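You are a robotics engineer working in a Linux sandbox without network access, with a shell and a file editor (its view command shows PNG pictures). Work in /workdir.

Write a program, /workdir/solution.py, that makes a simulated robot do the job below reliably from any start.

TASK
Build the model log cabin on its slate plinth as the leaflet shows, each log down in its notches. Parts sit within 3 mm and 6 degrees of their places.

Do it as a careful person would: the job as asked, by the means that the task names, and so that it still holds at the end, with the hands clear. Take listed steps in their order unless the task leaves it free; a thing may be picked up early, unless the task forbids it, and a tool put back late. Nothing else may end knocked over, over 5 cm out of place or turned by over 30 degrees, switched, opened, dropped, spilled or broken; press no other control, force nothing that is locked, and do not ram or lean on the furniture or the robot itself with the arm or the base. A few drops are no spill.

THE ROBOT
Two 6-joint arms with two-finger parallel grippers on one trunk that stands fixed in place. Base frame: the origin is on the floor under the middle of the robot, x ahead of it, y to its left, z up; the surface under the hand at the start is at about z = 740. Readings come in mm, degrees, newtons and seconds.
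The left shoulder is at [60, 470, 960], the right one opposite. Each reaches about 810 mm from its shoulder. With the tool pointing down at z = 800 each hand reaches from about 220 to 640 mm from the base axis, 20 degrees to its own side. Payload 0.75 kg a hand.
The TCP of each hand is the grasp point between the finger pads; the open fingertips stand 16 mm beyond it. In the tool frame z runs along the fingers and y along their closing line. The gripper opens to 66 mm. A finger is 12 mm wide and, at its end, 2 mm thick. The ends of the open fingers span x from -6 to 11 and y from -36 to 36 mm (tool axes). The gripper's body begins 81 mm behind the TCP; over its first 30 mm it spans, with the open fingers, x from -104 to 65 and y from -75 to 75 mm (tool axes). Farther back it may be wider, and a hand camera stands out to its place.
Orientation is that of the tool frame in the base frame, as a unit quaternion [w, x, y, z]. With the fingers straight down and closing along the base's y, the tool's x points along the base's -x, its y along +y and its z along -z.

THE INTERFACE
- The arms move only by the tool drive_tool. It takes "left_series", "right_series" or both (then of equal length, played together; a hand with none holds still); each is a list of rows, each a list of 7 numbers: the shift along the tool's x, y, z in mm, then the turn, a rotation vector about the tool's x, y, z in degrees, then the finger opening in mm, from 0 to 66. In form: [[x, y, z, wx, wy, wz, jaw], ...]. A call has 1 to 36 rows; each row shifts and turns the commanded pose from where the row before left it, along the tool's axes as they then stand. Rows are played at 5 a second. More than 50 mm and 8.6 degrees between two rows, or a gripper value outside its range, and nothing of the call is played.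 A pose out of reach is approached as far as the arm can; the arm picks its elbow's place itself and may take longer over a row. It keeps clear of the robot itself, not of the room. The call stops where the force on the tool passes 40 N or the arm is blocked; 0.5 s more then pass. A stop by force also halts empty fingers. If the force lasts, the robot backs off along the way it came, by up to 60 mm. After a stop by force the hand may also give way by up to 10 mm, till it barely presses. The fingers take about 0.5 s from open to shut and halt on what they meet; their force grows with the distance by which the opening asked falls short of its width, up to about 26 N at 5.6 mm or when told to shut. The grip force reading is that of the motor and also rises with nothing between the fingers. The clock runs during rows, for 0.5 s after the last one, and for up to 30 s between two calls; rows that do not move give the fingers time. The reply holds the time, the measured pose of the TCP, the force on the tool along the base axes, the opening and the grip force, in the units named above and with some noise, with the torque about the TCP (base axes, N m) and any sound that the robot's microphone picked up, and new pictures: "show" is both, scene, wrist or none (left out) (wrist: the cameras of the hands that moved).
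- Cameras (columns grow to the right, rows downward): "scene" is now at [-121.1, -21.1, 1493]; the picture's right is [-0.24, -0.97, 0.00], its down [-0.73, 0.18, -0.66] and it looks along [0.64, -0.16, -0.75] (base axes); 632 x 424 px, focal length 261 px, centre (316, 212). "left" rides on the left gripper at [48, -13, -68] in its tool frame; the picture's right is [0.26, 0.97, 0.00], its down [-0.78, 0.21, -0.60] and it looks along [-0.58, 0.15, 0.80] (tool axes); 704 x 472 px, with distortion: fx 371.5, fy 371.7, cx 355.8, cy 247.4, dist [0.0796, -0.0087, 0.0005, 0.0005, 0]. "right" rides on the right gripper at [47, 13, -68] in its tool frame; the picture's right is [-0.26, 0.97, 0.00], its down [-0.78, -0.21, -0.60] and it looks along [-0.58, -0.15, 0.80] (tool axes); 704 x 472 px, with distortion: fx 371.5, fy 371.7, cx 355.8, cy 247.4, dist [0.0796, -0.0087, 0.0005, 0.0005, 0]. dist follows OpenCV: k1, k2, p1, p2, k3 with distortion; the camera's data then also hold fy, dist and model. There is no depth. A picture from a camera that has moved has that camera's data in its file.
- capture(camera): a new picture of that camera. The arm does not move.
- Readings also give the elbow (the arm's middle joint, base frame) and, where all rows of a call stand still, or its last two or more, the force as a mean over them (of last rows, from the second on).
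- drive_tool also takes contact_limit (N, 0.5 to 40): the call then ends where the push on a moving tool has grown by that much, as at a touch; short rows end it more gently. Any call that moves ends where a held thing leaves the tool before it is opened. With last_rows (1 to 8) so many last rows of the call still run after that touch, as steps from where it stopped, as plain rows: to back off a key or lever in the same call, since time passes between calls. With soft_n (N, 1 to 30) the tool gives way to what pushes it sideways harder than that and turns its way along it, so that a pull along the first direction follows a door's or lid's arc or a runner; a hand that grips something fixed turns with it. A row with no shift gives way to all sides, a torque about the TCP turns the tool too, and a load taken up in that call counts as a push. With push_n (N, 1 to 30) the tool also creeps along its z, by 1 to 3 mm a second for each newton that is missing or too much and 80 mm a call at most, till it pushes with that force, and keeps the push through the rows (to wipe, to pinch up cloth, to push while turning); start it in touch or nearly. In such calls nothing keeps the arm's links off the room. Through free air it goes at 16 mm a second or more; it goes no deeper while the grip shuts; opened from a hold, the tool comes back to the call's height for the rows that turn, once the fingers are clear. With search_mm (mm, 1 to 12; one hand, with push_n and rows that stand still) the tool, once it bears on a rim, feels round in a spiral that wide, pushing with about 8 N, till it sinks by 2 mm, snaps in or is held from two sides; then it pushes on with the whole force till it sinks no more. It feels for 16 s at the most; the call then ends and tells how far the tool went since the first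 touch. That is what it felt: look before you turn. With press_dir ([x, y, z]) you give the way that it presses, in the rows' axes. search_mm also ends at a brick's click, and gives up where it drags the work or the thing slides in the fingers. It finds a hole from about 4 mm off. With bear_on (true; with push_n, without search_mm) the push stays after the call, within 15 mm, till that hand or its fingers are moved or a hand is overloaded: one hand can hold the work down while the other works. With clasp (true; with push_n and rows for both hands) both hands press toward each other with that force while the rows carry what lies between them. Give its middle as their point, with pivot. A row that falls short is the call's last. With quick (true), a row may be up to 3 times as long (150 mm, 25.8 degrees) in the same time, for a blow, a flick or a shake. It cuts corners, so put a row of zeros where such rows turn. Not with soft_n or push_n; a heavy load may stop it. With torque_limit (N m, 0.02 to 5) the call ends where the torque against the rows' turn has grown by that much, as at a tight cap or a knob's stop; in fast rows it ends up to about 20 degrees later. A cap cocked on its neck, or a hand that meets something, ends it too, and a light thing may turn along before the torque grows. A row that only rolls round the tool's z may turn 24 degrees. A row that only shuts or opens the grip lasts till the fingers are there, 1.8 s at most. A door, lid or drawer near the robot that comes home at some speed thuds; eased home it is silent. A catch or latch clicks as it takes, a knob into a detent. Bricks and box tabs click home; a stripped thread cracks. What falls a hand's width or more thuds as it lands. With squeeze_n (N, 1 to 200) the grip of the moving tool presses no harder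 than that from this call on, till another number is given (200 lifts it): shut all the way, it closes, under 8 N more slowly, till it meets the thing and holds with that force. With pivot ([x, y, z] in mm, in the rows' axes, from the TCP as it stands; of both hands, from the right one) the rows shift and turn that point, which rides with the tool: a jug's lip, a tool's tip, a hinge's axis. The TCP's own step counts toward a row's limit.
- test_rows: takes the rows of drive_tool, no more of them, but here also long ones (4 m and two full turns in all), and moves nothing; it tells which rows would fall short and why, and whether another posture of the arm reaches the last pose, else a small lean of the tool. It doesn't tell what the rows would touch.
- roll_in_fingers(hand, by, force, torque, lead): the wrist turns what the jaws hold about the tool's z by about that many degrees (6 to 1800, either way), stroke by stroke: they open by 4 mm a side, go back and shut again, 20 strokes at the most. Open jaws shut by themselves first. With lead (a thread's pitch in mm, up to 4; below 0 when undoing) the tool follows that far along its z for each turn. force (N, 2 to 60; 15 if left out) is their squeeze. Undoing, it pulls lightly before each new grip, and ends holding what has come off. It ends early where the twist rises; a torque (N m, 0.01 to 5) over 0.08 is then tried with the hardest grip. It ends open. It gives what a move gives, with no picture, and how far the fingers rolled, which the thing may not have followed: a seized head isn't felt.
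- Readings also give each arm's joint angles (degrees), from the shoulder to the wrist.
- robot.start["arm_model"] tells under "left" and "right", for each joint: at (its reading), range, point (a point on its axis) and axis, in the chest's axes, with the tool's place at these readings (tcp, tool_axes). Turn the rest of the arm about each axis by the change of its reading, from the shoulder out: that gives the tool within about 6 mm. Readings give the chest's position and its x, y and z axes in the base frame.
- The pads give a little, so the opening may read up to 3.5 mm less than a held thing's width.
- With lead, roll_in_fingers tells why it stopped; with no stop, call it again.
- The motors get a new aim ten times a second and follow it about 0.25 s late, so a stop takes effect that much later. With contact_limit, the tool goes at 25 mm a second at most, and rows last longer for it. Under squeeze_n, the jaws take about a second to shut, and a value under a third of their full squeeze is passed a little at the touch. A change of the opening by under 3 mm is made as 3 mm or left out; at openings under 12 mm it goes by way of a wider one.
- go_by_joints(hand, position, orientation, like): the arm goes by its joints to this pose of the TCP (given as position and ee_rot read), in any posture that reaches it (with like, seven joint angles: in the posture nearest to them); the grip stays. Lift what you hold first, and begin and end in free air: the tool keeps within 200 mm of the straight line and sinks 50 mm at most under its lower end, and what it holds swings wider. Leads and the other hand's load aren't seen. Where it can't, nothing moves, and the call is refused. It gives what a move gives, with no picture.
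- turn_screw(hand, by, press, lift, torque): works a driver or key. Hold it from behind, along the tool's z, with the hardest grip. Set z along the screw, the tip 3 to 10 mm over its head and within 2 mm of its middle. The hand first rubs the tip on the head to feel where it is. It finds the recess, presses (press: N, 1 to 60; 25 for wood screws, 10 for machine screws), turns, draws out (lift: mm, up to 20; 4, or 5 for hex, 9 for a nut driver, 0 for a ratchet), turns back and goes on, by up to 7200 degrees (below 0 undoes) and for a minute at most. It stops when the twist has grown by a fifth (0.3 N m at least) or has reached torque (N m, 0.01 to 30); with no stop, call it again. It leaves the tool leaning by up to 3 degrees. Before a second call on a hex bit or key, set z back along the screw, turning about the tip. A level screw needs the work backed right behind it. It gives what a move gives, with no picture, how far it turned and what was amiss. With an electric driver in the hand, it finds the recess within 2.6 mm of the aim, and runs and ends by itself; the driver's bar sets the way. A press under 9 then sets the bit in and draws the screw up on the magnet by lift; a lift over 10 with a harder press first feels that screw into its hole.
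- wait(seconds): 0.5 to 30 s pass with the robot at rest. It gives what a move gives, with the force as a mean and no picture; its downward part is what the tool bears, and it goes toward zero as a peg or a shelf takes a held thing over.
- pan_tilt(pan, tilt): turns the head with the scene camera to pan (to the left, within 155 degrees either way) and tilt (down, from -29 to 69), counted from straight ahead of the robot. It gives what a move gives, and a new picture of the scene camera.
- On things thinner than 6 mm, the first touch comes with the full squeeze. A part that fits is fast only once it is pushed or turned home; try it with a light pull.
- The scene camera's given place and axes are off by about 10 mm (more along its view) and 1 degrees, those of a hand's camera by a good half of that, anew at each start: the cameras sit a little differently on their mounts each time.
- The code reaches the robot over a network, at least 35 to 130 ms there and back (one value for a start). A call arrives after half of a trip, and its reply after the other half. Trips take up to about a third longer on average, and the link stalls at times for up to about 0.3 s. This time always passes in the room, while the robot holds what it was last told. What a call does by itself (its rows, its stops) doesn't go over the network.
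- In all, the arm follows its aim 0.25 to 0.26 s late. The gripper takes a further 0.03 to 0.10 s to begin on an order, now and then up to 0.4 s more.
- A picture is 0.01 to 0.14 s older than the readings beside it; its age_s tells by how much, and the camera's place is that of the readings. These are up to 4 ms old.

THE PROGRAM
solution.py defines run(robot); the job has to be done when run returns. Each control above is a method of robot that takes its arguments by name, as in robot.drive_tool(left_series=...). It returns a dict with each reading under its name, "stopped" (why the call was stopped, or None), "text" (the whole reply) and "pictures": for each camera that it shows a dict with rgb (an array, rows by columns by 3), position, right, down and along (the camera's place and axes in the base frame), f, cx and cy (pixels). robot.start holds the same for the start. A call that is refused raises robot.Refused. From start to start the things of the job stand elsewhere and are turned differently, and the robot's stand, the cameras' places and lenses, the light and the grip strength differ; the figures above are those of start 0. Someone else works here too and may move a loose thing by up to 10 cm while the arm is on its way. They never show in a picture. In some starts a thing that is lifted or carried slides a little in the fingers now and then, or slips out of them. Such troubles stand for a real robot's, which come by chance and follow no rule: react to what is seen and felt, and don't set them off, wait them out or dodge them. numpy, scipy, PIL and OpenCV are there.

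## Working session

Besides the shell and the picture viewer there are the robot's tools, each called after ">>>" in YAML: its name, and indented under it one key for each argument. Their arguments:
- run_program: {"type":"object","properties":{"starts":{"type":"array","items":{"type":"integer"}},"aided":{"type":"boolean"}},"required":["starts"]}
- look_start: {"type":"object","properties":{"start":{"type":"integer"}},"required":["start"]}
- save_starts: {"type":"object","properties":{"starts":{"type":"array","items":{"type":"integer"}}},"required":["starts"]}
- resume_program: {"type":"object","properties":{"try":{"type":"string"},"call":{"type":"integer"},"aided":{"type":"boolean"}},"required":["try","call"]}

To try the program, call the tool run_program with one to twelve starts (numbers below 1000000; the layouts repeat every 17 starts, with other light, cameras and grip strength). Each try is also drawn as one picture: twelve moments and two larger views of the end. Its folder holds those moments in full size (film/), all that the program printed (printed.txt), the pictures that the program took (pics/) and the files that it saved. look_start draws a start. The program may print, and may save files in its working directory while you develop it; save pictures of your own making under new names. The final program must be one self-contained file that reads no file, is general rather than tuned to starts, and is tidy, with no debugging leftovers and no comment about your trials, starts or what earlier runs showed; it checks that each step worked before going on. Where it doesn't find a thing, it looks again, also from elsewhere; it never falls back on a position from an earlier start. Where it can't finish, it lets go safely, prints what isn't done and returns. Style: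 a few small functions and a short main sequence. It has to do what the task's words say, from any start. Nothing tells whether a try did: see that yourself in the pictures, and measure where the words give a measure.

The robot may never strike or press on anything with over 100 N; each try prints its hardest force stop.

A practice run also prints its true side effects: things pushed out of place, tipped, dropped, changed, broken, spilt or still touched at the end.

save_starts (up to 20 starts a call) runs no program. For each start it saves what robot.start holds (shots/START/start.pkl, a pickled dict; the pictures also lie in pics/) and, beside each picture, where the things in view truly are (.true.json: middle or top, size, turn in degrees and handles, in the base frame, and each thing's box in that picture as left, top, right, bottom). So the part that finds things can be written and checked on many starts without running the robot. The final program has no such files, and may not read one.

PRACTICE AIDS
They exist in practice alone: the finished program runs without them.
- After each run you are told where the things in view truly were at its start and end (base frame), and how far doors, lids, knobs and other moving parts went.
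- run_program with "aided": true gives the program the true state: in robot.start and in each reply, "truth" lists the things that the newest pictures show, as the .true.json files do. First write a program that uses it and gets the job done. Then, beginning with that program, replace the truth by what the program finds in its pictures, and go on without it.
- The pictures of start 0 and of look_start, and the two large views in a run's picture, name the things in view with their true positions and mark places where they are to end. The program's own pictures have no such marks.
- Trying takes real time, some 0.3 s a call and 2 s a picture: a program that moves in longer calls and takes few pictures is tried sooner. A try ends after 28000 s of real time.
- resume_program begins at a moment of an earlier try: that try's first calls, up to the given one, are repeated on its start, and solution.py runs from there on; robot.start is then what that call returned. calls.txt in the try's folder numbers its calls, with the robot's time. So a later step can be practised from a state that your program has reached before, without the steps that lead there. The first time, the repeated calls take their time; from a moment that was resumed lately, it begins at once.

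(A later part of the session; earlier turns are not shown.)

```bash
cd /workdir && cat src/h_skills.py src/i_main.py
```

```text
# ---------------------------------------------------------------- handling the parts

SLIDING = np.array([1, 0, 1, 0, 1, 0])  # the ways in which a part can shift and turn between the fingers
PEG = 8  # a part that goes deeper than this into its seat fits it closely


def lag(owed, step, gone):
    """How far the aim has run ahead since the tool last followed it freely."""
    return 0 if gone > max(.6 * step, .8) else max(owed + step - gone, 0)


def steer(arm, goal, way, stride, within=np.inf, point=PAD, press=12):
    """Creeps along the way, in steps that shrink to the stride, till a point of the tool is at the goal and that nearly
    in line, or till the aim has run press mm ahead. Returns how far the tool stays short."""
    (ahead, off), owed = arm.to_go(goal, way, point), 0
    for _ in range(20):
        if owed > press or ahead < .25 * stride + .3 and norm(off[:3]) < within:
            break
        step, before = np.clip(ahead, 0, max(stride, .35 * ahead)), ahead
        arm.creep(step * way, off, point)
        ahead, off = arm.to_go(goal, way, point)
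        owed, within = lag(owed, step, before - ahead), within * (1.12 if step < 1 else 1)
        P('    creep %.1f -> %.1f owed %.1f' % (step, ahead, owed), off) ##
    return ahead


def withdraw(arm, way, distance, slowly=10, aside=0):
    """Moves away, slowly and straight for the first mm."""
    start = arm.pose
    arm.take_up_slack(way)
    steer(arm, pose(slowly * way) @ start, way, 3)
    if steer(arm, pose(distance * way + aside) @ start, way, distance / 2, press=20) > 20:
        raise Failed(f'the {arm.name} hand does not come free')


def sink(arm, target, touch):
    """Lowers the load till it is just above the target, or the aim runs touch mm ahead of it. A peg that catches on the
    rim feels round in a spiral till it goes in, and then keeps to that line; other parts would drag the cabin along,
    and stop."""
    entry, point, goal = arm.load.kind.entry, arm.hold[:3, 3], target @ inv(arm.hold)
    arm.take_up_slack(-Z)
    steer(arm, raised(goal, entry + 7), -Z, 3, 1.2, point)
    ahead, owed, caught, aside, inside = arm.to_go(goal, -Z, point)[0], 0, 0, 0 * X, entry < PEG
    for _ in range(90):
        limit = touch if ahead < entry + 2.5 else 8
        caught = caught + 1 if owed > limit else caught * (entry > PEG)
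        if ahead < 1.8 or caught > (2 if entry < PEG else 40) or owed > limit and ahead < entry / 4:
            break
        if owed > limit and not inside:
            aside = rot(140 * caught ** .5 * Z) @ X * .35 * (caught - 1) ** .5
        step, before = np.clip(limit + .5 - owed, .1, 1.4), ahead
        arm.creep(-step * Z, arm.to_go(pose(aside) @ goal, -Z, point)[1], point)
        ahead, off = arm.to_go(goal, -Z, point)
        owed = lag(owed, step, before - ahead)
        if ahead < entry - 4 and not inside:
            aside, inside = -off[:3], True
        P('    sink %.1f -> %.1f owed %.1f caught %d' % (step, ahead, owed, caught), off, aside[:2], Rec.last[arm.name + '_wrist_force']) ##
    P('  SUNK %.1f caught %d' % (ahead, caught), arm.to_go(goal, -Z, point)[1]) ##


def slid(hold, slide):
    return nudge(pose(PAD), slide * SLIDING) @ pose(-PAD) @ hold


def grasp(arm, part, grip, tool, T):
    """Goes in along the fingers to the part, which is at T, shuts them, and checks that they hold it."""
    goal, width = T @ tool, part.kind.widths[grip]
    arm.take_up_slack(goal[:3, 2])
    steer(arm, back(goal, 20), goal[:3, 2], 8, 1.5)
    if steer(arm, goal, goal[:3, 2], 3, press=7) < 7.5:
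        arm.set_jaw(0)
    P('  gap', arm.gap, width) ##
    if not -4.5 < arm.gap - width < 3:
        let_go(arm, max(arm.gap, width + 8), 60)
        raise Failed(f'the fingers missed the {part.kind.name}')
    usual, holds = inv(part.kind.tools[0, grip]), inv(arm.pose) @ T @ part.kind.alike
    hold = holds[apart(part.kind, holds, usual).argmin()]
    arm.load, arm.grip, arm.hold = part, grip, slid(usual, offset(hold @ inv(usual) @ pose(PAD), pose(PAD)))


def let_go(arm, jaw, distance):
    arm.load = None
    arm.set_jaw(jaw)
    withdraw(arm, -arm.pose[:3, 2], distance)


def refit_load(arm, views, things, tries, unsure=()):
    """Finds from the views how the load sits in the fingers, also trying whether it has slid. An unsure view's own
    place is fitted along with it."""
    part, tool, fits = arm.load, views[0].tool, []
    unknowns = {part: doubt([5, .3, 3, 1, 4, .6], tool[:3, :3])} | {view: doubt([2.5] * 3 + [.5] * 3 + [.2]) for view in unsure}
    while len(fits) < tries and (len(fits) < 4 or max(f[0] for f in fits) < SEEN):
        part.T = tool @ slid(arm.hold, RANDOM.normal(0, [6, 0, 3, 0, 10, 0]) * bool(fits))
        for view in unsure:
            view.error = np.zeros(7)
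        share = fit(views, things, unknowns, [(14, 8), (6, 4), (3, 2), (1.2,)], [part])[part]
        fits.append((share - apart(part.kind, part.T, tool @ arm.hold) / 250, part.T, views[-1].error))
    share, part.T, views[-1].error = max(fits, key=lambda f: f[0])
    P('  hold %.2f %.2f' % (fits[0][0], share), offset(inv(tool) @ part.T, arm.hold), *(v.error for v in unsure), 'call', Rec.n) ##
    if share < GLIMPSED:
        raise Failed(f'the {part.kind.name} does not show in the hand')
    arm.hold = inv(tool) @ part.T


def pick(bench, parts, seat):
    """Picks one of these parts up; returns the arm that holds it."""
    for _ in range(4):
        part, arm, grip, tool = plan_pick(bench, parts, seat)
        bench.travel(arm, arm.solve(back(part.T @ tool, 60)))
        before = part.T
        share = try_sides(part, [bench.snap(arm)], bench.things, 8, LEVEL)
        P('  seen %.2f' % share, offset(part.T, before), 'call', Rec.n) ##
        if share < GLIMPSED:
            break
        if apart(part.kind, part.T @ part.kind.alike, before).min() < 6:
            grasp(arm, part, grip, tool, part.T)
            withdraw(arm, Z, 50, part.kind.entry + 4)
            return arm
        bench.travel(arm, arm.home)
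    raise Failed(f'the {part.kind.name} is not where it was')


def hand_over(bench, giver, worth):
    """Passes the part to the other hand; returns that arm."""
    taker, part = bench.other(giver), giver.load
    posture, grip, tool = plan_pass(bench, giver, worth)
    bench.travel(giver, posture)
    taker.jaw = part.kind.widths[grip] + 20
    bench.travel(taker, taker.solve(back(part.T @ tool, 90)))
    taker.move([taker.solve(back(part.T @ tool, 55))])
    own, facing = bench.snap(giver), bench.snap(taker)
    reckoned = facing.T
    refit_load(giver, [own, facing], bench.things, 20, [facing])
    grasp(taker, part, grip, tool, reckoned @ inv(facing.T) @ part.T)
    let_go(giver, giver.gap + 20, 80)
    bench.travel(giver, giver.home)
    return taker


def rise(kind, T, seat):
    """How far the highest corner stands above its place."""
    return (apply(T, kind.corners) - apply(seat, kind.corners))[:, 2].max()


def bearing_seat(bench, step):
    """The step's seat as the parts that bear it now stand, with the play in the notches used to bring it home."""
    kind, seat, bearers = STEPS[step].kind, bench.seat(step), STEPS[step].bearers
    drifts = [bench.built[s].T @ inv(bench.seat(s)) for s in bearers]
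    if len(drifts) < 2:
        return drifts[0] @ seat if drifts else seat
    spots = apply(seat, np.clip(apply(inv(seat), [bench.seat(s)[:3, 3] for s in bearers]), kind.low, kind.high))
    moves, levers = np.array([apply(*pair) for pair in zip(drifts, spots)]) - spots, spots - spots.mean(0)
    drift = LEVEL * np.r_[moves.mean(0), np.degrees(np.cross(levers, moves).sum(0)) / (levers ** 2).sum()]
    return nudge(seat, drift - np.clip(drift, -.4, .4))


def take_aim(bench, step, twin, side_view, tries):
    """From the carrying hand's own view and the other's from the side, finds how the part sits in the fingers, and
    where its seat and its place in the leaflet are as that arm reckons."""
    arm = bench.other(side_view.arm)
    view = bench.snap(arm)
    reckoned, views = view.T, {view: doubt([1.2, 1.2, 1, .25, .25, .3, .2]), side_view: doubt([5, 5, 5, 1, 1, 1, .2])}
    marks = [t for t in bench.cabin if t.kind in (PLINTH, ROOF)]
    share = max(fit([side_view], bench.things, {side_view: views[side_view]}, [(14, 8), (6, 4), (3, 2)], marks).values())
    if share < GLIMPSED:
        raise Failed('the plinth is not where it was')
    parts = {part: doubt(.5 * LEVEL) for part in bench.built.values()}
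    fit(views, bench.things, views | parts, [(5, 3), (3, 2), (1.2,)], bench.cabin)
    P('  cabin %.2f' % share, view.error[:6], side_view.error[:6]) ##
    shift = reckoned @ inv(view.T)
    side_view.error[:6] = offset(shift @ side_view.T, side_view.arm.camera(side_view.q, side_view.arm.error))
    refit_load(arm, [view, side_view], bench.things, tries)
    seats = shift @ np.array([bearing_seat(bench, step), bench.seat(step)]) @ twin
    P('  aim: vs nominal', offset(arm.hold, inv(arm.load.kind.tools[0, arm.grip])), 'seat', inplinth(bench, seats[0], seats[1]), 'part', inplinth(bench, arm.load.T, seats[1]), 'rise %.1f' % rise(arm.load.kind, arm.load.T, seats[0])) ##
    return seats


def place(bench, arm, step):
    """Lowers the held part into its seat. Once it is seen to be in, it is brought to its very place, just short of
    bearing there, which also draws the cabin straight, and let go. The door comes in from the front."""
    part, kind, seat, other = arm.load, arm.load.kind, bench.seat(step), bench.other(arm)
    width, front = kind.widths[arm.grip], -bench.plinth.T[:3, 1] * (kind is DOOR)
    twin = kind.alike[seating(bench, arm, part, seat @ kind.alike @ inv(arm.hold), width).argmin()]
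    arm.resync()
    bench.travel(arm, arm.solve(pose(10 * front) @ raised(seat @ twin, kind.entry + 36) @ inv(arm.hold)))
    sights = np.vstack([apply(t.T, t.kind.skin[0][:40]) for t in (part, bench.plinth)])
    sides = [s * arm.pose[:3, 1] + .4 * Z + .6 * front for s in (1, -1)]
    for side_view in bench.look(sights, (230, 270, 320, 380), sides, [other]):
        P('  watch', other.q, arm.pose[:3, :3].T @ (side_view.T[:3, 3] - part.middle)) ##
        for touch in (2.3, 3.5, 4.7):
            seat, _ = take_aim(bench, step, twin, side_view, 20)
            try:
                sink(arm, seat, touch)
                seat, true_place = take_aim(bench, step, twin, bench.snap(other), 1)
                if rise(kind, part.T, seat) < 3 + kind.entry / 7:
                    steer(arm, raised(true_place, .8) @ inv(arm.hold), -Z, 1, .4, press=2)
                    P('  STRAIGHTENED', inplinth(bench, part.T, true_place)) ##
                    let_go(arm, width + 16, 45 + kind.entry)
                    part.T = part.T @ inv(twin)
                    return
            finally:
                if arm.load:
                    withdraw(arm, Z, 36, kind.entry + 2, 10 * front)
            side_view = bench.snap(other)
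    raise Failed(f'the {kind.name} does not go in')


def put_down(bench, arm):
    """Lays the held part on a free spot of the table."""
    kind, n = arm.load.kind, 3000
    R = rot(RANDOM.uniform(0, 360, (n, 1)) * Z) @ RANDOM.choice(kind.rests, n) @ RANDOM.choice(kind.alike, n)[:, :3, :3]
    spots = RANDOM.uniform((270, -400, FLOORS[2]), (520, 400, FLOORS[2]), (n, 3)) + bench.plinth.T[1, 3] * Y
    tools = pose(spots - (R[:, 2] @ kind.corners.T).min(1)[:, None] * Z, R) @ inv(arm.hold)
    cost = strain(arm.solve(np.array([tools, raised(tools, 40)]))).max(0) + 6 * (1 + tools[:, 2, 2])
    k = np.argsort(cost)[:400]
    gaps = bench.gaps(arm, arm.solve(tools[k]), arm.gap + 16, True)
    tool = tools[k[np.argmin(cost[k] + crowding(gaps).sum(1) + np.maximum(30 - gaps, 0).sum(1) / 3)]]
    bench.travel(arm, arm.solve(raised(tool, 40)))
    arm.take_up_slack(-Z)
    steer(arm, tool, -Z, 8)
    steer(arm, raised(tool, -20), -Z, 3, press=7)
    let_go(arm, arm.gap + 16, 45)


# ---------------------------------------------------------------- the job

TOLERANCE = 2.9


def get_ready(bench):
    """Brings both arms home and finds how their cameras sit and tint."""
    for arm in bench.arms[::-1]:
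        arm.jaw = 30.
        arm.move([arm.home])
        arm.resync()
        fit_mount(bench.snap(arm))


def inspect(bench, step, limit):
    """Looks at a built part, and at its fellow in the course, from three sides; strikes off what is out of place by
    more than the limit. Tells whether all is well."""
    steps = [s for s in bench.built if STEPS[s].kind is STEPS[step].kind and STEPS[s].bearers == STEPS[step].bearers]
    middle, size = np.mean([bench.built[s].middle for s in steps], 0), STEPS[step].kind.size
    views = [view for bearing in ((-150, -90, -30) if STEPS[step].kind is DOOR else (-150, -30, 90))
             for view in bench.look(middle, 130 + .6 * size, bench.plinth.T[:3, :3] @ side(bearing, 35))]
    unknowns = ({part: doubt([.7, .7, .2, .15, .15, .5]) for part in bench.built.values()}
                | {bench.built[s]: doubt(3 * FREE) for s in steps} | {bench.plinth: doubt([.3, .3, .3, .12, .12, .1])}
                | {view: doubt([1, 1, 1, .3, .3, .3, .2]) for view in views})
    shares = fit(views, bench.things, unknowns, [(6, 4), (3, 2), (1.2,)], bench.cabin)
    if shares[bench.plinth] < GLIMPSED:
        raise Failed('the plinth is not where it was')
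    for s in steps:
        part, ideal = bench.built[s], Thing(STEPS[s].kind, bench.seat(s))
        P('INSPECT', s, part.kind.name, '%.2f %.2f' % (shares[part], shares[bench.plinth]), offset(inv(bench.plinth.T) @ part.T, STEPS[s].seat), 'off %.1f rise %.1f' % (norm(part.middle - ideal.middle), rise(part.kind, part.T, ideal.T)), 'call', Rec.n) ##
        if shares[part] < SEEN - .15 or norm(part.middle - ideal.middle) > limit or rise(part.kind, part.T, ideal.T) > 2.8:
            del bench.built[s]
    P('  ALL', ' '.join('%.1f' % norm(t.middle - Thing(t.kind, bench.seat(s)).middle) for s, t in sorted(bench.built.items())), 'tilt', np.degrees(bench.plinth.T[:2, 2]), 'z %.1f' % bench.plinth.T[2, 3]) ##
    return all(s in bench.built for s in steps)


def build(bench, step, limit):
    """Fetches the step's part, unless a hand holds it already, and sets it in its place. It goes through the other
    hand where that gives a better grip, or where this grip has failed."""
    kind, seat = STEPS[step].kind, bench.seat(step)
    P('STEP', step, kind.name, 'call', Rec.n, 'time', Rec.time, 'cpu %.0f' % time.process_time(), time.strftime('%X')) ##
    holder = next((arm for arm in bench.arms if arm.load), None)
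    arm, distrust = (holder, 7 * bench.setbacks) if holder else (pick(bench, clear_site(bench, kind), seat), 0)
    part = arm.load
    direct, onward = prospects(bench, part, seat)
    for _ in range(3):
        cost = seating(bench, arm, part, seat @ kind.alike @ inv(arm.hold), kind.widths[arm.grip]).min()
        P('  seating %.1f direct %.1f onward %.1f' % (cost, direct[arm][arm.grip], onward[arm][arm.grip])) ##
        if cost + distrust <= onward[arm][arm.grip]:
            break
        taker = bench.other(arm)
        arm, distrust = hand_over(bench, arm, np.minimum(direct[taker], onward[taker])), 0
    place(bench, arm, step)
    bench.built[step] = part
    if not inspect(bench, step, limit):
        raise Failed(f'a {kind.name} is out of place')
    bench.go_home()


def clear_site(bench, kind):
    """Takes away what has strayed onto the cabin; returns the parts of this kind to choose from."""
    strays = sorted((t for t in bench.loose if norm((t.middle - bench.plinth.T[:3, 3])[:2]) < 90), key=lambda t: t.middle[2])
    while strays and [t.kind for t in strays] != [kind]:
        put_down(bench, pick(bench, strays[-1:], strays.pop().T))
    parts = strays or [t for t in bench.loose if t.kind is kind]
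    if not parts:
        raise Failed(f'no {kind.name} is to be seen')
    return parts


def stand_back(bench):
    """Brings both arms home from wherever they stopped, the empty hands first."""
    for arm in sorted(bench.arms, key=lambda arm: bool(arm.load)):
        with suppress(Failed, bench.robot.Refused):
            arm.set_jaw(0 if arm.load else arm.gap + 8)
        if not arm.at_home and bench.leeway(arm, arm.q).min() < 14:
            ways = np.array([Z, Z if arm.load else -arm.pose[:3, 2]])
            leeway = bench.leeway(arm, arm.solve(pose(ways[:, None] * np.arange(5, 50, 10)[:, None]) @ arm.pose))
            with suppress(Failed, bench.robot.Refused):
                withdraw(arm, ways[np.minimum(leeway, 14).sum((1, 2)).argmax()], 45)
        arm.resync()
        with suppress(Failed, bench.robot.Refused):
            bench.travel(arm, arm.home)


def review(bench):
    """Inspects every part that nothing covers, and what lay under those that are struck off; tells whether all is well."""
    count, done = len(bench.built), set()
    while steps := set(bench.built).difference(done, *([*STEPS[s].bearers, *STEPS[s].hides] for s in bench.built)):
        inspect(bench, max(steps), TOLERANCE)
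        done.add(max(steps))
    return len(bench.built) == count


def recover(bench):
    """Gets back to a known state. A part that is still held stays in the hand for two more tries."""
    loaded = [arm for arm in bench.arms if arm.load]
    if not (loaded and bench.setbacks % 3):
        for arm in loaded:
            put_down(bench, arm)
        views = check_plinth(bench)
        review(bench)
        survey(bench, views)


def assemble(bench):
    """Builds step by step, and starts afresh from what there is after each trouble."""
    while len(bench.troubles) < 20 and bench.setbacks < 7:
        try:
            if bench.troubles:
                stand_back(bench)
            if not bench.things:
                get_ready(bench)
                survey(bench, take_bearings(bench))
            elif bench.troubles:
                recover(bench)
            while len(bench.built) < len(STEPS):
                checkpoint(bench) ##
                first_go = max(bench.troubles, default=-2) < len(bench.built) - 1
                build(bench, min(set(range(len(STEPS))) - set(bench.built)), TOLERANCE - .5 * first_go)
            if review(bench):
                return
            raise Failed('a part has come out of place')
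        except (Failed, ValueError, bench.robot.Refused) as trouble:
            P('TROUBLE', trouble, 'call', Rec.n, '' if isinstance(trouble, Failed) else traceback.format_exc()) ##
            print(f'Trouble: {trouble}')
            bench.troubles.append(len(bench.built))
            if len(bench.troubles) >= TROUBLES or bench.setbacks >= 4: return ##


def finish(bench):
    """Lays down what is still held, clears the hands and tells what is left to do."""
    stand_back(bench)
    for arm in bench.arms:
        if arm.load:
            with suppress(Failed, bench.robot.Refused):
                put_down(bench, arm)
            stand_back(bench)
    left = [step.kind.name for k, step in enumerate(STEPS) if k not in bench.built]
    print('Not in place: ' + ', '.join(left) if left else 'The cabin is built.')
    P('END', left, 'call', Rec.n) ##


def run(robot):
    robot = Rec(robot) ##
    bench = Bench(robot)
    assemble(bench)
    finish(bench)
```

```bash
cd /workdir && cat src/a_geometry.py src/b_parts.py src/g_planning.py
```

```text
"""Builds the model log cabin from the parts on the table, guided by the hand cameras. Units: mm and degrees."""
import itertools
from collections import namedtuple
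from contextlib import suppress
from functools import cache, cached_property, reduce

import cv2
import numpy as np
from numpy.linalg import inv, norm
from scipy.linalg import block_diag
from scipy.spatial import ConvexHull
from scipy.spatial.distance import cdist
from scipy.spatial.transform import Rotation

X, Y, Z = np.eye(3)


class Failed(Exception):
    """A step did not work."""


# ---------------------------------------------------------------- geometry

def unit(v):
    return v / np.maximum(norm(v, axis=-1, keepdims=True), 1e-9)


def rot(v):
    return Rotation.from_rotvec(np.radians(v).reshape(-1, 3)).as_matrix().reshape(np.shape(v) + (3,))


def pose(p=(0, 0, 0), R=np.eye(3)):
    T = np.zeros(np.broadcast_shapes(np.shape(p)[:-1], R.shape[:-2]) + (4, 4))
    T[..., :3, :3], T[..., :3, 3], T[..., 3, 3] = R, p, 1
    return T


def turn(v):
    return pose(R=rot(v))


def apply(T, p):
    return np.asarray(p) @ np.swapaxes(T[..., :3, :3], -1, -2) + (T[..., None, :3, 3] if np.ndim(p) > 1 else T[..., :3, 3])


def nudge(T, d):
    """T shifted by d[:3] and turned by d[3:6] about its own origin."""
    return pose(T[..., :3, 3] + d[..., :3], rot(d[..., 3:6]) @ T[..., :3, :3])


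def offset(A, B):
    """The nudge that takes B to A."""
    R = A[..., :3, :3] @ np.swapaxes(B[..., :3, :3], -1, -2)
    return np.concatenate([A[..., :3, 3] - B[..., :3, 3], Rotation.from_matrix(R).as_rotvec(degrees=True)], -1)


def meet(eye, rays, height):
    """Where rays from the eye come down to a height."""
    return eye + rays * ((height - eye[2]) / np.minimum(rays[..., 2], -1e-3))[..., None]


# ---------------------------------------------------------------- the kit

TABLE = 740.
FLOORS = TABLE + np.array([0, 9.3, 16.2])  # the table, the trays and the slate
WOOD, LOG, SLATE, WHITE, PAPER, GREY, PALE, RED, GREEN, GOLD, BLUE, BLACK, MASK = range(13)
# For each paint: log(red / green), log(green / blue), the spread of these, and its usual brightness.
PAINT = np.array([[.22, .32, .07, 150], [.48, .33, .09, 130], [-.05, .03, .05, 105], [.02, .03, .05, 200],
                  [.02, .01, .05, 210], [-.02, -.04, .05, 100], [-.02, -.02, .05, 130], [.72, .17, .13, 90],
                  [-.3, .25, .1, 85], [.2, 1., .3, 140], [-.4, -.55, .25, 80], [.02, .03, .15, 35],
                  [.02, .03, .15, 35]], np.float32)
PAD = np.array([3.3, 0, 9.])  # where a part sits between the fingers, in the tool frame


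class Shape:
    """A union of painted convex pieces, each given by its corners."""

    def __init__(self, pieces):
        self.pieces = [(paint, ConvexHull(corners)) for paint, corners in pieces]
        self.paints = np.array([paint for paint, _ in pieces])
        self.corners = np.vstack([corners for _, corners in pieces])
        self.low, self.high = self.corners.min(0), self.corners.max(0)
        self.size = norm(self.high - self.low)
        self.faces = [h.equations[np.unique(h.equations.round(3) + 0., axis=0, return_index=True)[1]]
                      for _, h in self.pieces]
        self.starts = np.cumsum([0] + [len(f) for f in self.faces[:-1]])
        self.planes = np.vstack(self.faces).astype(np.float32)

    def distances(self, p):
        """How far the points lie outside each piece."""
        return np.maximum.reduceat(p @ self.planes[:, :3].T + self.planes[:, 3], self.starts, 1)

    def paint_at(self, p):
        d = self.distances(p)
        return np.where(d.min(1) < 1e-3, self.paints[d.argmin(1)], -1)

    @cached_property
    def edges(self):
        """Points along the edges that can show, and the edges' directions there."""
        points, ways = [], []
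        for (_, hull), faces in zip(self.pieces, self.faces):
            on = np.abs(hull.points @ faces[:, :3].T + faces[:, 3]) < 1e-3
            for i, j in zip(*np.nonzero(np.triu(on.T.astype(int) @ on, 1) > 1)):
                a, b = max(itertools.combinations(hull.points[on[:, i] & on[:, j]], 2), key=lambda e: norm(e[0] - e[1]))
                n = int(min(norm(b - a) / 2 + .4, 12 + norm(b - a) / 8))
                points += [a + (b - a) * (s + .5) / n for s in range(n)]
                ways += [unit(b - a)] * n
        points, ways = np.array(points), np.array(ways)
        side = .2 * unit(np.cross(ways, [.31, .57, .76]))
        ring = np.array([self.paint_at(points + np.cos(t) * side + np.sin(t) * np.cross(ways, side))
                         for t in np.arange(24) * np.pi / 12])
        air = (ring < 0).sum(0)
        shows = (air > 0) & ((air != 12) | (np.where(ring < 0, 99, ring).min(0) != ring.max(0)))
        return points[shows], ways[shows]

    @cached_property
    def skin(self):
        """Points spread over the surface in random order, with their normals and paints."""
        rng = np.random.default_rng(0)
        corners = np.vstack([h.points[h.simplices] for _, h in self.pieces])
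        normals = np.vstack([h.equations[:, :3] for _, h in self.pieces])
        paints = np.concatenate([[paint] * len(h.simplices) for paint, h in self.pieces])
        area = norm(np.cross(corners[:, 1] - corners[:, 0], corners[:, 2] - corners[:, 0]), axis=1)
        share = area / np.sqrt(np.bincount(paints, area)[paints]) * (paints != MASK)
        k = rng.choice(len(area), 4000, p=share / share.sum())
        points = np.einsum('nk,nkc->nc', rng.dirichlet([.7] * 3, len(k)), corners[k])
        bare = np.flatnonzero(self.paint_at(points + .3 * normals[k]) < 0)[:600]
        return points[bare], normals[k[bare]], paints[k[bare]]

    def cast(self, T, rays):
        """Depth, paint and normal of the first surface on each ray; T is the pose in the camera's frame."""
        normals = (self.planes[:, :3] @ T[:3, :3].T).astype(np.float32)
        slope = rays.astype(np.float32) @ normals.T + np.float32(1e-12)
        t = (normals @ T[:3, 3] - self.planes[:, 3]).astype(np.float32) / slope
        front = np.where(slope < 0, t, -np.inf)
        enter = np.maximum.reduceat(front, self.starts, 1)
        leave = np.minimum.reduceat(np.where(slope < 0, np.inf, t), self.starts, 1)
        enter[(enter > leave) | (enter < 0)] = np.inf
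        depth = enter.min(1)
        return depth, self.paints[enter.argmin(1)], normals[(front == depth[:, None]).argmax(1)]


class Kind(Shape):
    """A sort of thing: how many there are, the paint it is spotted by, the ways it can rest and the turns that leave it
    looking the same, how it can be gripped, and how deep it goes into its seat."""

    def __init__(self, name, count, paint, pieces, rests=(), alike=(), grips=(), entry=0):
        super().__init__(pieces)
        self.name, self.count, self.paint, self.grips, self.entry = name, count, paint, grips, entry
        self.rests, self.alike = rot([0 * Z, *rests]), turn([0 * Z, *alike])
        if grips:
            tools, self.widths, self.costs = map(np.array, zip(*grips))
            self.tools = self.alike[:, None] @ tools


def grips(points, width, leans, about=(0, 0, 0), cost=0.):
    """Tool pose in a part's frame, width and cost of grips from above that close along y, lean about that line and are
    then turned by about."""
    return [(pose(point, rot(about) @ rot(lean * Y) @ rot(spin * Z) @ rot(180 * Y)) @ pose(-PAD), width, cost)
            for point in points for lean in leans for spin in (0, 180)]


def box(x, y, z):
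    return np.array(list(itertools.product(*[v if np.ndim(v) else (-v, v) for v in (x, y, z)])), float)


def lathe(radii, heights):
    return np.array([(r * np.cos(t), r * np.sin(t), z) for r, z in np.broadcast(radii, heights)
                     for t in np.arange(12) * np.pi / 6])


def frame(paint, outer, inner, z, at=(0, 0, 0)):
    walls = box(outer[0], (inner[1], outer[1]), z), box((inner[0], outer[0]), inner[1], z)
    return [(paint, wall * [s, s, 1] + at) for wall in walls for s in (1, -1)]


def between_notches(half, notch):
    return (-half, -notch - 10.6), (10.6 - notch, notch - 10.6), (notch + 10.6, half)


def log(half, notch, at=(0, 0, 0)):
    ribs = [np.vstack([box(x, 8.85, [s * 5.]), box(x, 4.5, [s * 9.35])])
            for x in between_notches(half, notch) for s in (1, -1)]
    return [(LOG, piece + at) for piece in [np.vstack([box(half, 9.85, 4), box(half, 8.85, 5)]), *ribs]]


def log_kind(name, count, half, notch):
    holds = [grip for x in (0, notch - 21, 21 - notch) for roll in (0, 45, 90, 135) for lean in range(-30, 31, 15)
             for grip in grips([rot(roll * X) @ (x, 0, abs(lean) / 10)], 19.7, [lean], roll * X, 3 * (x != 0) + (lean / 25) ** 2)]
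    return Kind(name, count, LOG, log(half, notch), [45 * X, 90 * X, 135 * X], [180 * X, 180 * Y, 180 * Z], holds, 4.4)


def gable():
    feet = [box(x, 9.65, (0, 4.3)) for x in between_notches(62.5, 40.15)]
    side = np.vstack([box([10.8], 9.65, (4.3, 44.7)), box([62.5], 9.65, (4.3, 13.5))])
    return [(LOG, piece) for piece in [box(10.8, 9.65, (4.3, 28.9)), side, side * [-1, 1, 1], *feet]]


def roof():
    side = np.vstack([box(90.2, [0], (43.9, 47.9)), box(90.2, [70.2], [4.3]), box(90.2, [68.5], [0])])
    return [(GREY, side), (GREY, side * [1, -1, 1]), (RED, box((-90, 31.8), 5.7, (43.9, 62.8))),
            (PALE, box(11.5, 11.5, (38, 50)) + 52 * X), *frame(PALE, (16.1, 16.1), (11.5, 11.5), (38, 60.8), 52 * X)]


def flagpole():
    bands = (WHITE, 0, 92.1), (GOLD, 92.1, 103.7), (BLUE, 103.7, 116.3), (WHITE, 116.3, 124)
    ball = np.radians(range(-75, 76, 30))
    return [(paint, lathe(4.15, z)) for paint, *z in bands] + [(GOLD, lathe(4.9 * np.cos(ball), 126.9 + 4.9 * np.sin(ball)))]


def plinth():
    return [(SLATE, box(120, (-107.2, 82.6), (3.5, 16.2))), *log(80, 58, (0, 40.15, SILL)), *log(80, 58, (0, -40.15, SILL)),
            (WHITE, lathe(11.2, (16.2, 34.8)) + SOCKET), (BLACK, lathe(4.4, (34, 34.82)) + SOCKET),
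            *frame(WHITE, (21.5, 7.7), (17.5, 3.5), (16.2, 26.6), SLOT), (WHITE, box(21.4, (-80.6, -66.4), (16.2, 21.6)))]


def finger(side, gap=0):
    def section(z, back, strut):
        middle, half, face = 3.61 - .077 * (16 - z), 4.8 + .282 * (16 - z), .1 * (15 - z)
        return box((middle + strut * half, middle + strut * (half - 9.6)), (face, back), [z])
    struts = [(BLACK, np.vstack([section(z, back, s) for z, back in ((15.64, 2.1), (-29.85, 21.75), (-42, 26.2))]))
              for s in (1, -1)]
    knuckle = np.vstack([box((-x, x), (2, 28), [z]) for x, z in ((21, -36), (30, -46), (34, -55), (34, -66), (28, -82))])
    return [(paint, (piece + gap / 2 * Y) * [1, side, 1]) for paint, piece in [*struts, (MASK, knuckle)]]


# The plinth's frame lies on the table under the middle of the cabin; the door faces -y.
SILL, COURSE, SOCKET, SLOT = 16.65, 9.95, np.array([-97.1, -84.4, 0]), np.array([0, -58.7, 0])
PLINTH = Kind('plinth', 1, SLATE, plinth())
LEAFLET = Kind('leaflet', 1, PAPER, [(PAPER, np.vstack([box((0, 3), 210, [0]), box((148, 151), 210, [259])])),
                                     (MASK, np.vstack([box((3, 178), 210, [0]), box([151], 210, [259])]))])
LONG = log_kind('long log', 7, 80, 58)
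SHORT = log_kind('short log', 6, 62.5, 40.15)
LOGS = LONG, SHORT
GABLE = Kind('gable', 2, LOG, gable(), [90 * X], [180 * Z], entry=4.4,
             grips=grips([19 * Z], 19.3, range(-30, 31, 15)) + grips([14.5 * Z], 28.9, [0], 90 * X, cost=3)
             + grips([(32, 0, 17), (-32, 0, 17)], 19.3, range(0, 360, 30), cost=3))
ROOF = Kind('roof', 1, RED, roof(), entry=5, grips=grips([(2, 0, 56)], 11.4, range(-30, 31, 15)))
DOOR = Kind('door', 1, GREEN, [(GREEN, box(16.7, 2.86, (0, 57.5))), (WHITE, box(9.3, 2.9, (35, 51)))], [90 * X], [180 * Z],
            entry=9.3, grips=grips([(0, 4.5, 48)], 33.4, range(10, 91, 10), 90 * Z)
            + grips([50 * Z], 5.7, range(-60, 61, 20)) + grips([10 * Z], 5.7, range(90, 271, 30), cost=2))
CHIMNEY = Kind('chimney', 1, RED, [(RED, box(10.9, 10.9, (0, 43.5))), (WHITE, box(13, 13, (43.5, 47)))], [87 * X],
               [a * Z for a in (90, 180, 270)], entry=10.5,
               grips=grips([44 * Z], 26, range(-90, 91, 15)) + grips([12 * Z], 21.8, range(60, 301, 30), cost=2))
FLAGPOLE = Kind('flagpole', 1, BLUE, flagpole(), [90 * X], [a * Z for a in range(20, 360, 20)], entry=17.5,
                grips=grips([108 * Z], 8.2, range(0, 121, 15)) + grips([70 * Z], 8.2, range(30, 121, 15)))
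STANDS = {DOOR: Kind('door holder', 0, WOOD, frame(MASK, (22.8, 8.7), (19, 5), (0, 10.2))),
          FLAGPOLE: Kind('pole holder', 0, WOOD, frame(MASK, (14, 14), (5, 5), (0, 19.5)))}
KINDS = [PLINTH, LEAFLET, ROOF, CHIMNEY, DOOR, FLAGPOLE, GABLE, LONG, SHORT]
FINGERS = {side: Shape(finger(side)) for side in (1, -1)}
PALM = Shape([(BLACK, box(38, 75, (-112, -81))), (BLACK, box((-104, 65), 32, (-230, -81)))])


Step = namedtuple('Step', 'kind seat bearers hides', defaults=[()])


def leaflet_steps():
    """The parts in the leaflet's order, each with its pose in the plinth's frame and the steps that it rests on and hides."""
    steps, eaves = [], SILL + 6 * COURSE + .8
    for course in range(1, 7):
        z, below = SILL + course * COURSE, range(len(steps))[-2:]
        steps += [Step(SHORT, pose((58 * s, 0, z), rot(90 * Z)), below) if course % 2
                  else Step(LONG, pose((0, 40.15 * s, z)), below) for s in (1, -1)]
    return steps + [Step(DOOR, pose(SLOT + 17.6 * Z), ()),
                    *(Step(GABLE, pose((x, 0, eaves), rot(90 * Z)), (10, 11)) for x in (58, -58)),
                    Step(LONG, pose((eaves + 33.65) * Z), (13, 14)), Step(ROOF, pose((eaves + 8.9) * Z), (13, 14, 15), (12,)),
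                    Step(CHIMNEY, pose((52, 0, eaves + 59)), (16,)), Step(FLAGPOLE, pose(SOCKET + 17.3 * Z), ())]


STEPS = leaflet_steps()


# ---------------------------------------------------------------- choosing grips

HOPELESS = 90.  # no plan may cost more


def crowding(gaps):
    return np.maximum(3 - gaps, 0) ** 2 / 3


def back(T, distance):
    return T @ pose(-distance * Z)


def raised(T, height):
    return pose(height * Z) @ T


def access(bench, arm, tools, jaws, things, margin=0):
    """What it costs to work at each tool pose with the jaws that wide, among these things."""
    q = arm.solve(np.array([tools, back(tools, 25), back(tools, 60), raised(tools, 50)]))
    cost = strain(q).max(0) + 3 * (1 + tools[..., 2, 2])
    cost[(cost > 25) | (tools[..., 2, 2] > .3)] = np.inf
    for jaw in np.unique(jaws):
        k = np.isfinite(cost) & (jaws == jaw)
        if k.any():
            cost[k] += crowding(np.min([bench.gaps(arm, p[k], jaw, things=things) for p in q[:3]], 0) - margin).sum(-1)
    return cost


def seating(bench, arm, part, tools, widths):
    """What it costs to set the part in with each tool pose; the fingers must keep off the cabin both shut and open."""
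    things = [t for t in bench.things if t is not part]
    return np.maximum(*(access(bench, arm, tools, widths + more, things, 2) for more in (0, 16)))


@cache
def passing(kind):
    """What it costs to take a part in each way (second and third index) out of each grip (first index)."""
    balls = np.array([hand_balls(width) for width in kind.widths])
    centres, radii = apply(kind.tools, balls[..., :3]), balls[0, :, 3]
    gaps = np.array([between(centres, radii, holder, radii) for holder in centres[0]])
    facing = np.einsum('gi,sti->gst', kind.tools[0, :, :3, 2], kind.tools[..., :3, 2])
    return np.where(gaps > 2, 8 + kind.costs + crowding(gaps - 5) + 2 * np.maximum(facing + .6, 0) ** 2, np.inf)


def prospects(bench, part, seat):
    """For each arm and grip, what it costs to get the part to its seat: at once, and by way of the other hand."""
    kind = part.kind
    direct = {arm: seating(bench, arm, part, seat @ kind.tools, kind.widths).min(0) for arm in bench.arms}
    onward = {arm: np.inf for arm in bench.arms}
    for _ in range(3):
        onward = {bench.other(arm): (passing(kind) + np.minimum(direct[arm], onward[arm])).min((1, 2)) for arm in bench.arms}
    return direct, onward


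def plan_pick(bench, parts, seat):
    """The best of these parts to pick, with the arm (its jaws set), the grip and the tool's pose in the part's frame.
    A log or gable may be taken a little canted, as the fingers turn it square. After setbacks the choice varies."""
    kind, options = parts[0].kind, []
    cants = (np.arange(-21, 22, 7) if kind.paint == LOG else np.zeros(1))[:, None, None]
    tools = nudge(kind.tools @ pose(PAD), cants[..., None] * np.r_[0 * X, X]) @ pose(-PAD)
    for part in parts:
        direct, onward = prospects(bench, part, seat)
        height = max(apply(part.T, kind.corners)[:, 2].min(), FLOORS[0 if settle(part) else 1])
        floor = Thing(ROOM[0].kind, pose((height - TABLE) * Z))
        for arm, more in itertools.product(bench.arms, (16, 7)):
            cost = (access(bench, arm, part.T @ tools, kind.widths + more, [floor, *bench.things])
                    + np.minimum(direct[arm], onward[arm]) + kind.costs + (cants / 6) ** 2 + 14 / more)
            cost += RANDOM.uniform(0, 4 * bench.setbacks, len(kind.costs))
            for k in zip(*np.unravel_index(np.argsort(cost, None)[:40], cost.shape)):
                options.append((cost[k], part, arm, k[2], kind.widths[k[2]] + more, tools[k]))
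    for cost, part, arm, grip, jaw, tool in sorted((o for o in options if o[0] < HOPELESS), key=lambda o: o[0]):
        if abs(arm.jaw - jaw) > 1:
            arm.set_jaw(jaw)
        if arm.allows([arm.solve(pose(-2 * X) @ back(part.T @ tool, d)) for d in (60, 30, -3)]):
            P('plan', arm.name, kind.name, part.T[:3, 3], 'cost %.1f grip %d jaw %.0f' % (cost, grip, jaw), arm.solve(part.T @ tool), (part.T @ tool)[:3, 2], 'cant %.0f' % norm(offset(tool, kind.tools[:, grip])[:, 3:], axis=1).min()) ##
            return part, arm, grip, tool
    raise Failed(f'there is no way to grip the {kind.name}')


def plan_pass(bench, giver, worth):
    """The giver's posture for handing its part over, the taker's grip, and the taker's pose in the part's frame."""
    taker, kind, options = bench.other(giver), giver.load.kind, []
    costs = passing(kind)[giver.grip] + worth
    places = pose(RANDOM.uniform((300, -90, 840), (420, 90, 1000), (4000, 3)), Rotation.random(4000, RANDOM).as_matrix())
    q, away = giver.solve(places), giver.solve(back(places, 80))
    ease = np.maximum(strain(q), strain(away)) + (places[:, 2, 3] - TABLE) / 40 + np.abs(q - giver.q).max(1) / 100
    k = np.argsort(ease)[:700]
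    k = k[bench.gaps(giver, np.array([q[k], away[k]]), 50, True).min((0, 2)) > 28]
    for twin, grip in zip(*np.unravel_index(np.argsort(costs, None)[:16], costs.shape)):
        tools = places[k] @ giver.hold @ kind.tools[twin, grip]
        p = taker.solve(np.array([tools, back(tools, 90)]))
        cost = costs[twin, grip] + ease[k] + strain(p).max(0) + np.abs(p[0] - taker.q).max(1) / 100 + np.ptp(p, axis=0).max(1) / 30
        options += [(cost[j], q[k[j]], p[:, j], grip, kind.tools[twin, grip]) for j in np.argsort(cost)[:20]]
    things = [t for t in bench.things if t is not giver.load]
    for cost, q, p, grip, tool in sorted(options, key=lambda o: o[0]):
        if cost < HOPELESS and bench.gaps(taker, p, 50, things=things).min() > 28:
            P('pass', 'cost %.1f grip %d' % (cost, grip), q, p[0], giver.tool(q)[:3, 3]) ##
            return q, grip, tool
    raise Failed(f'there is no way to hand the {kind.name} over')
```

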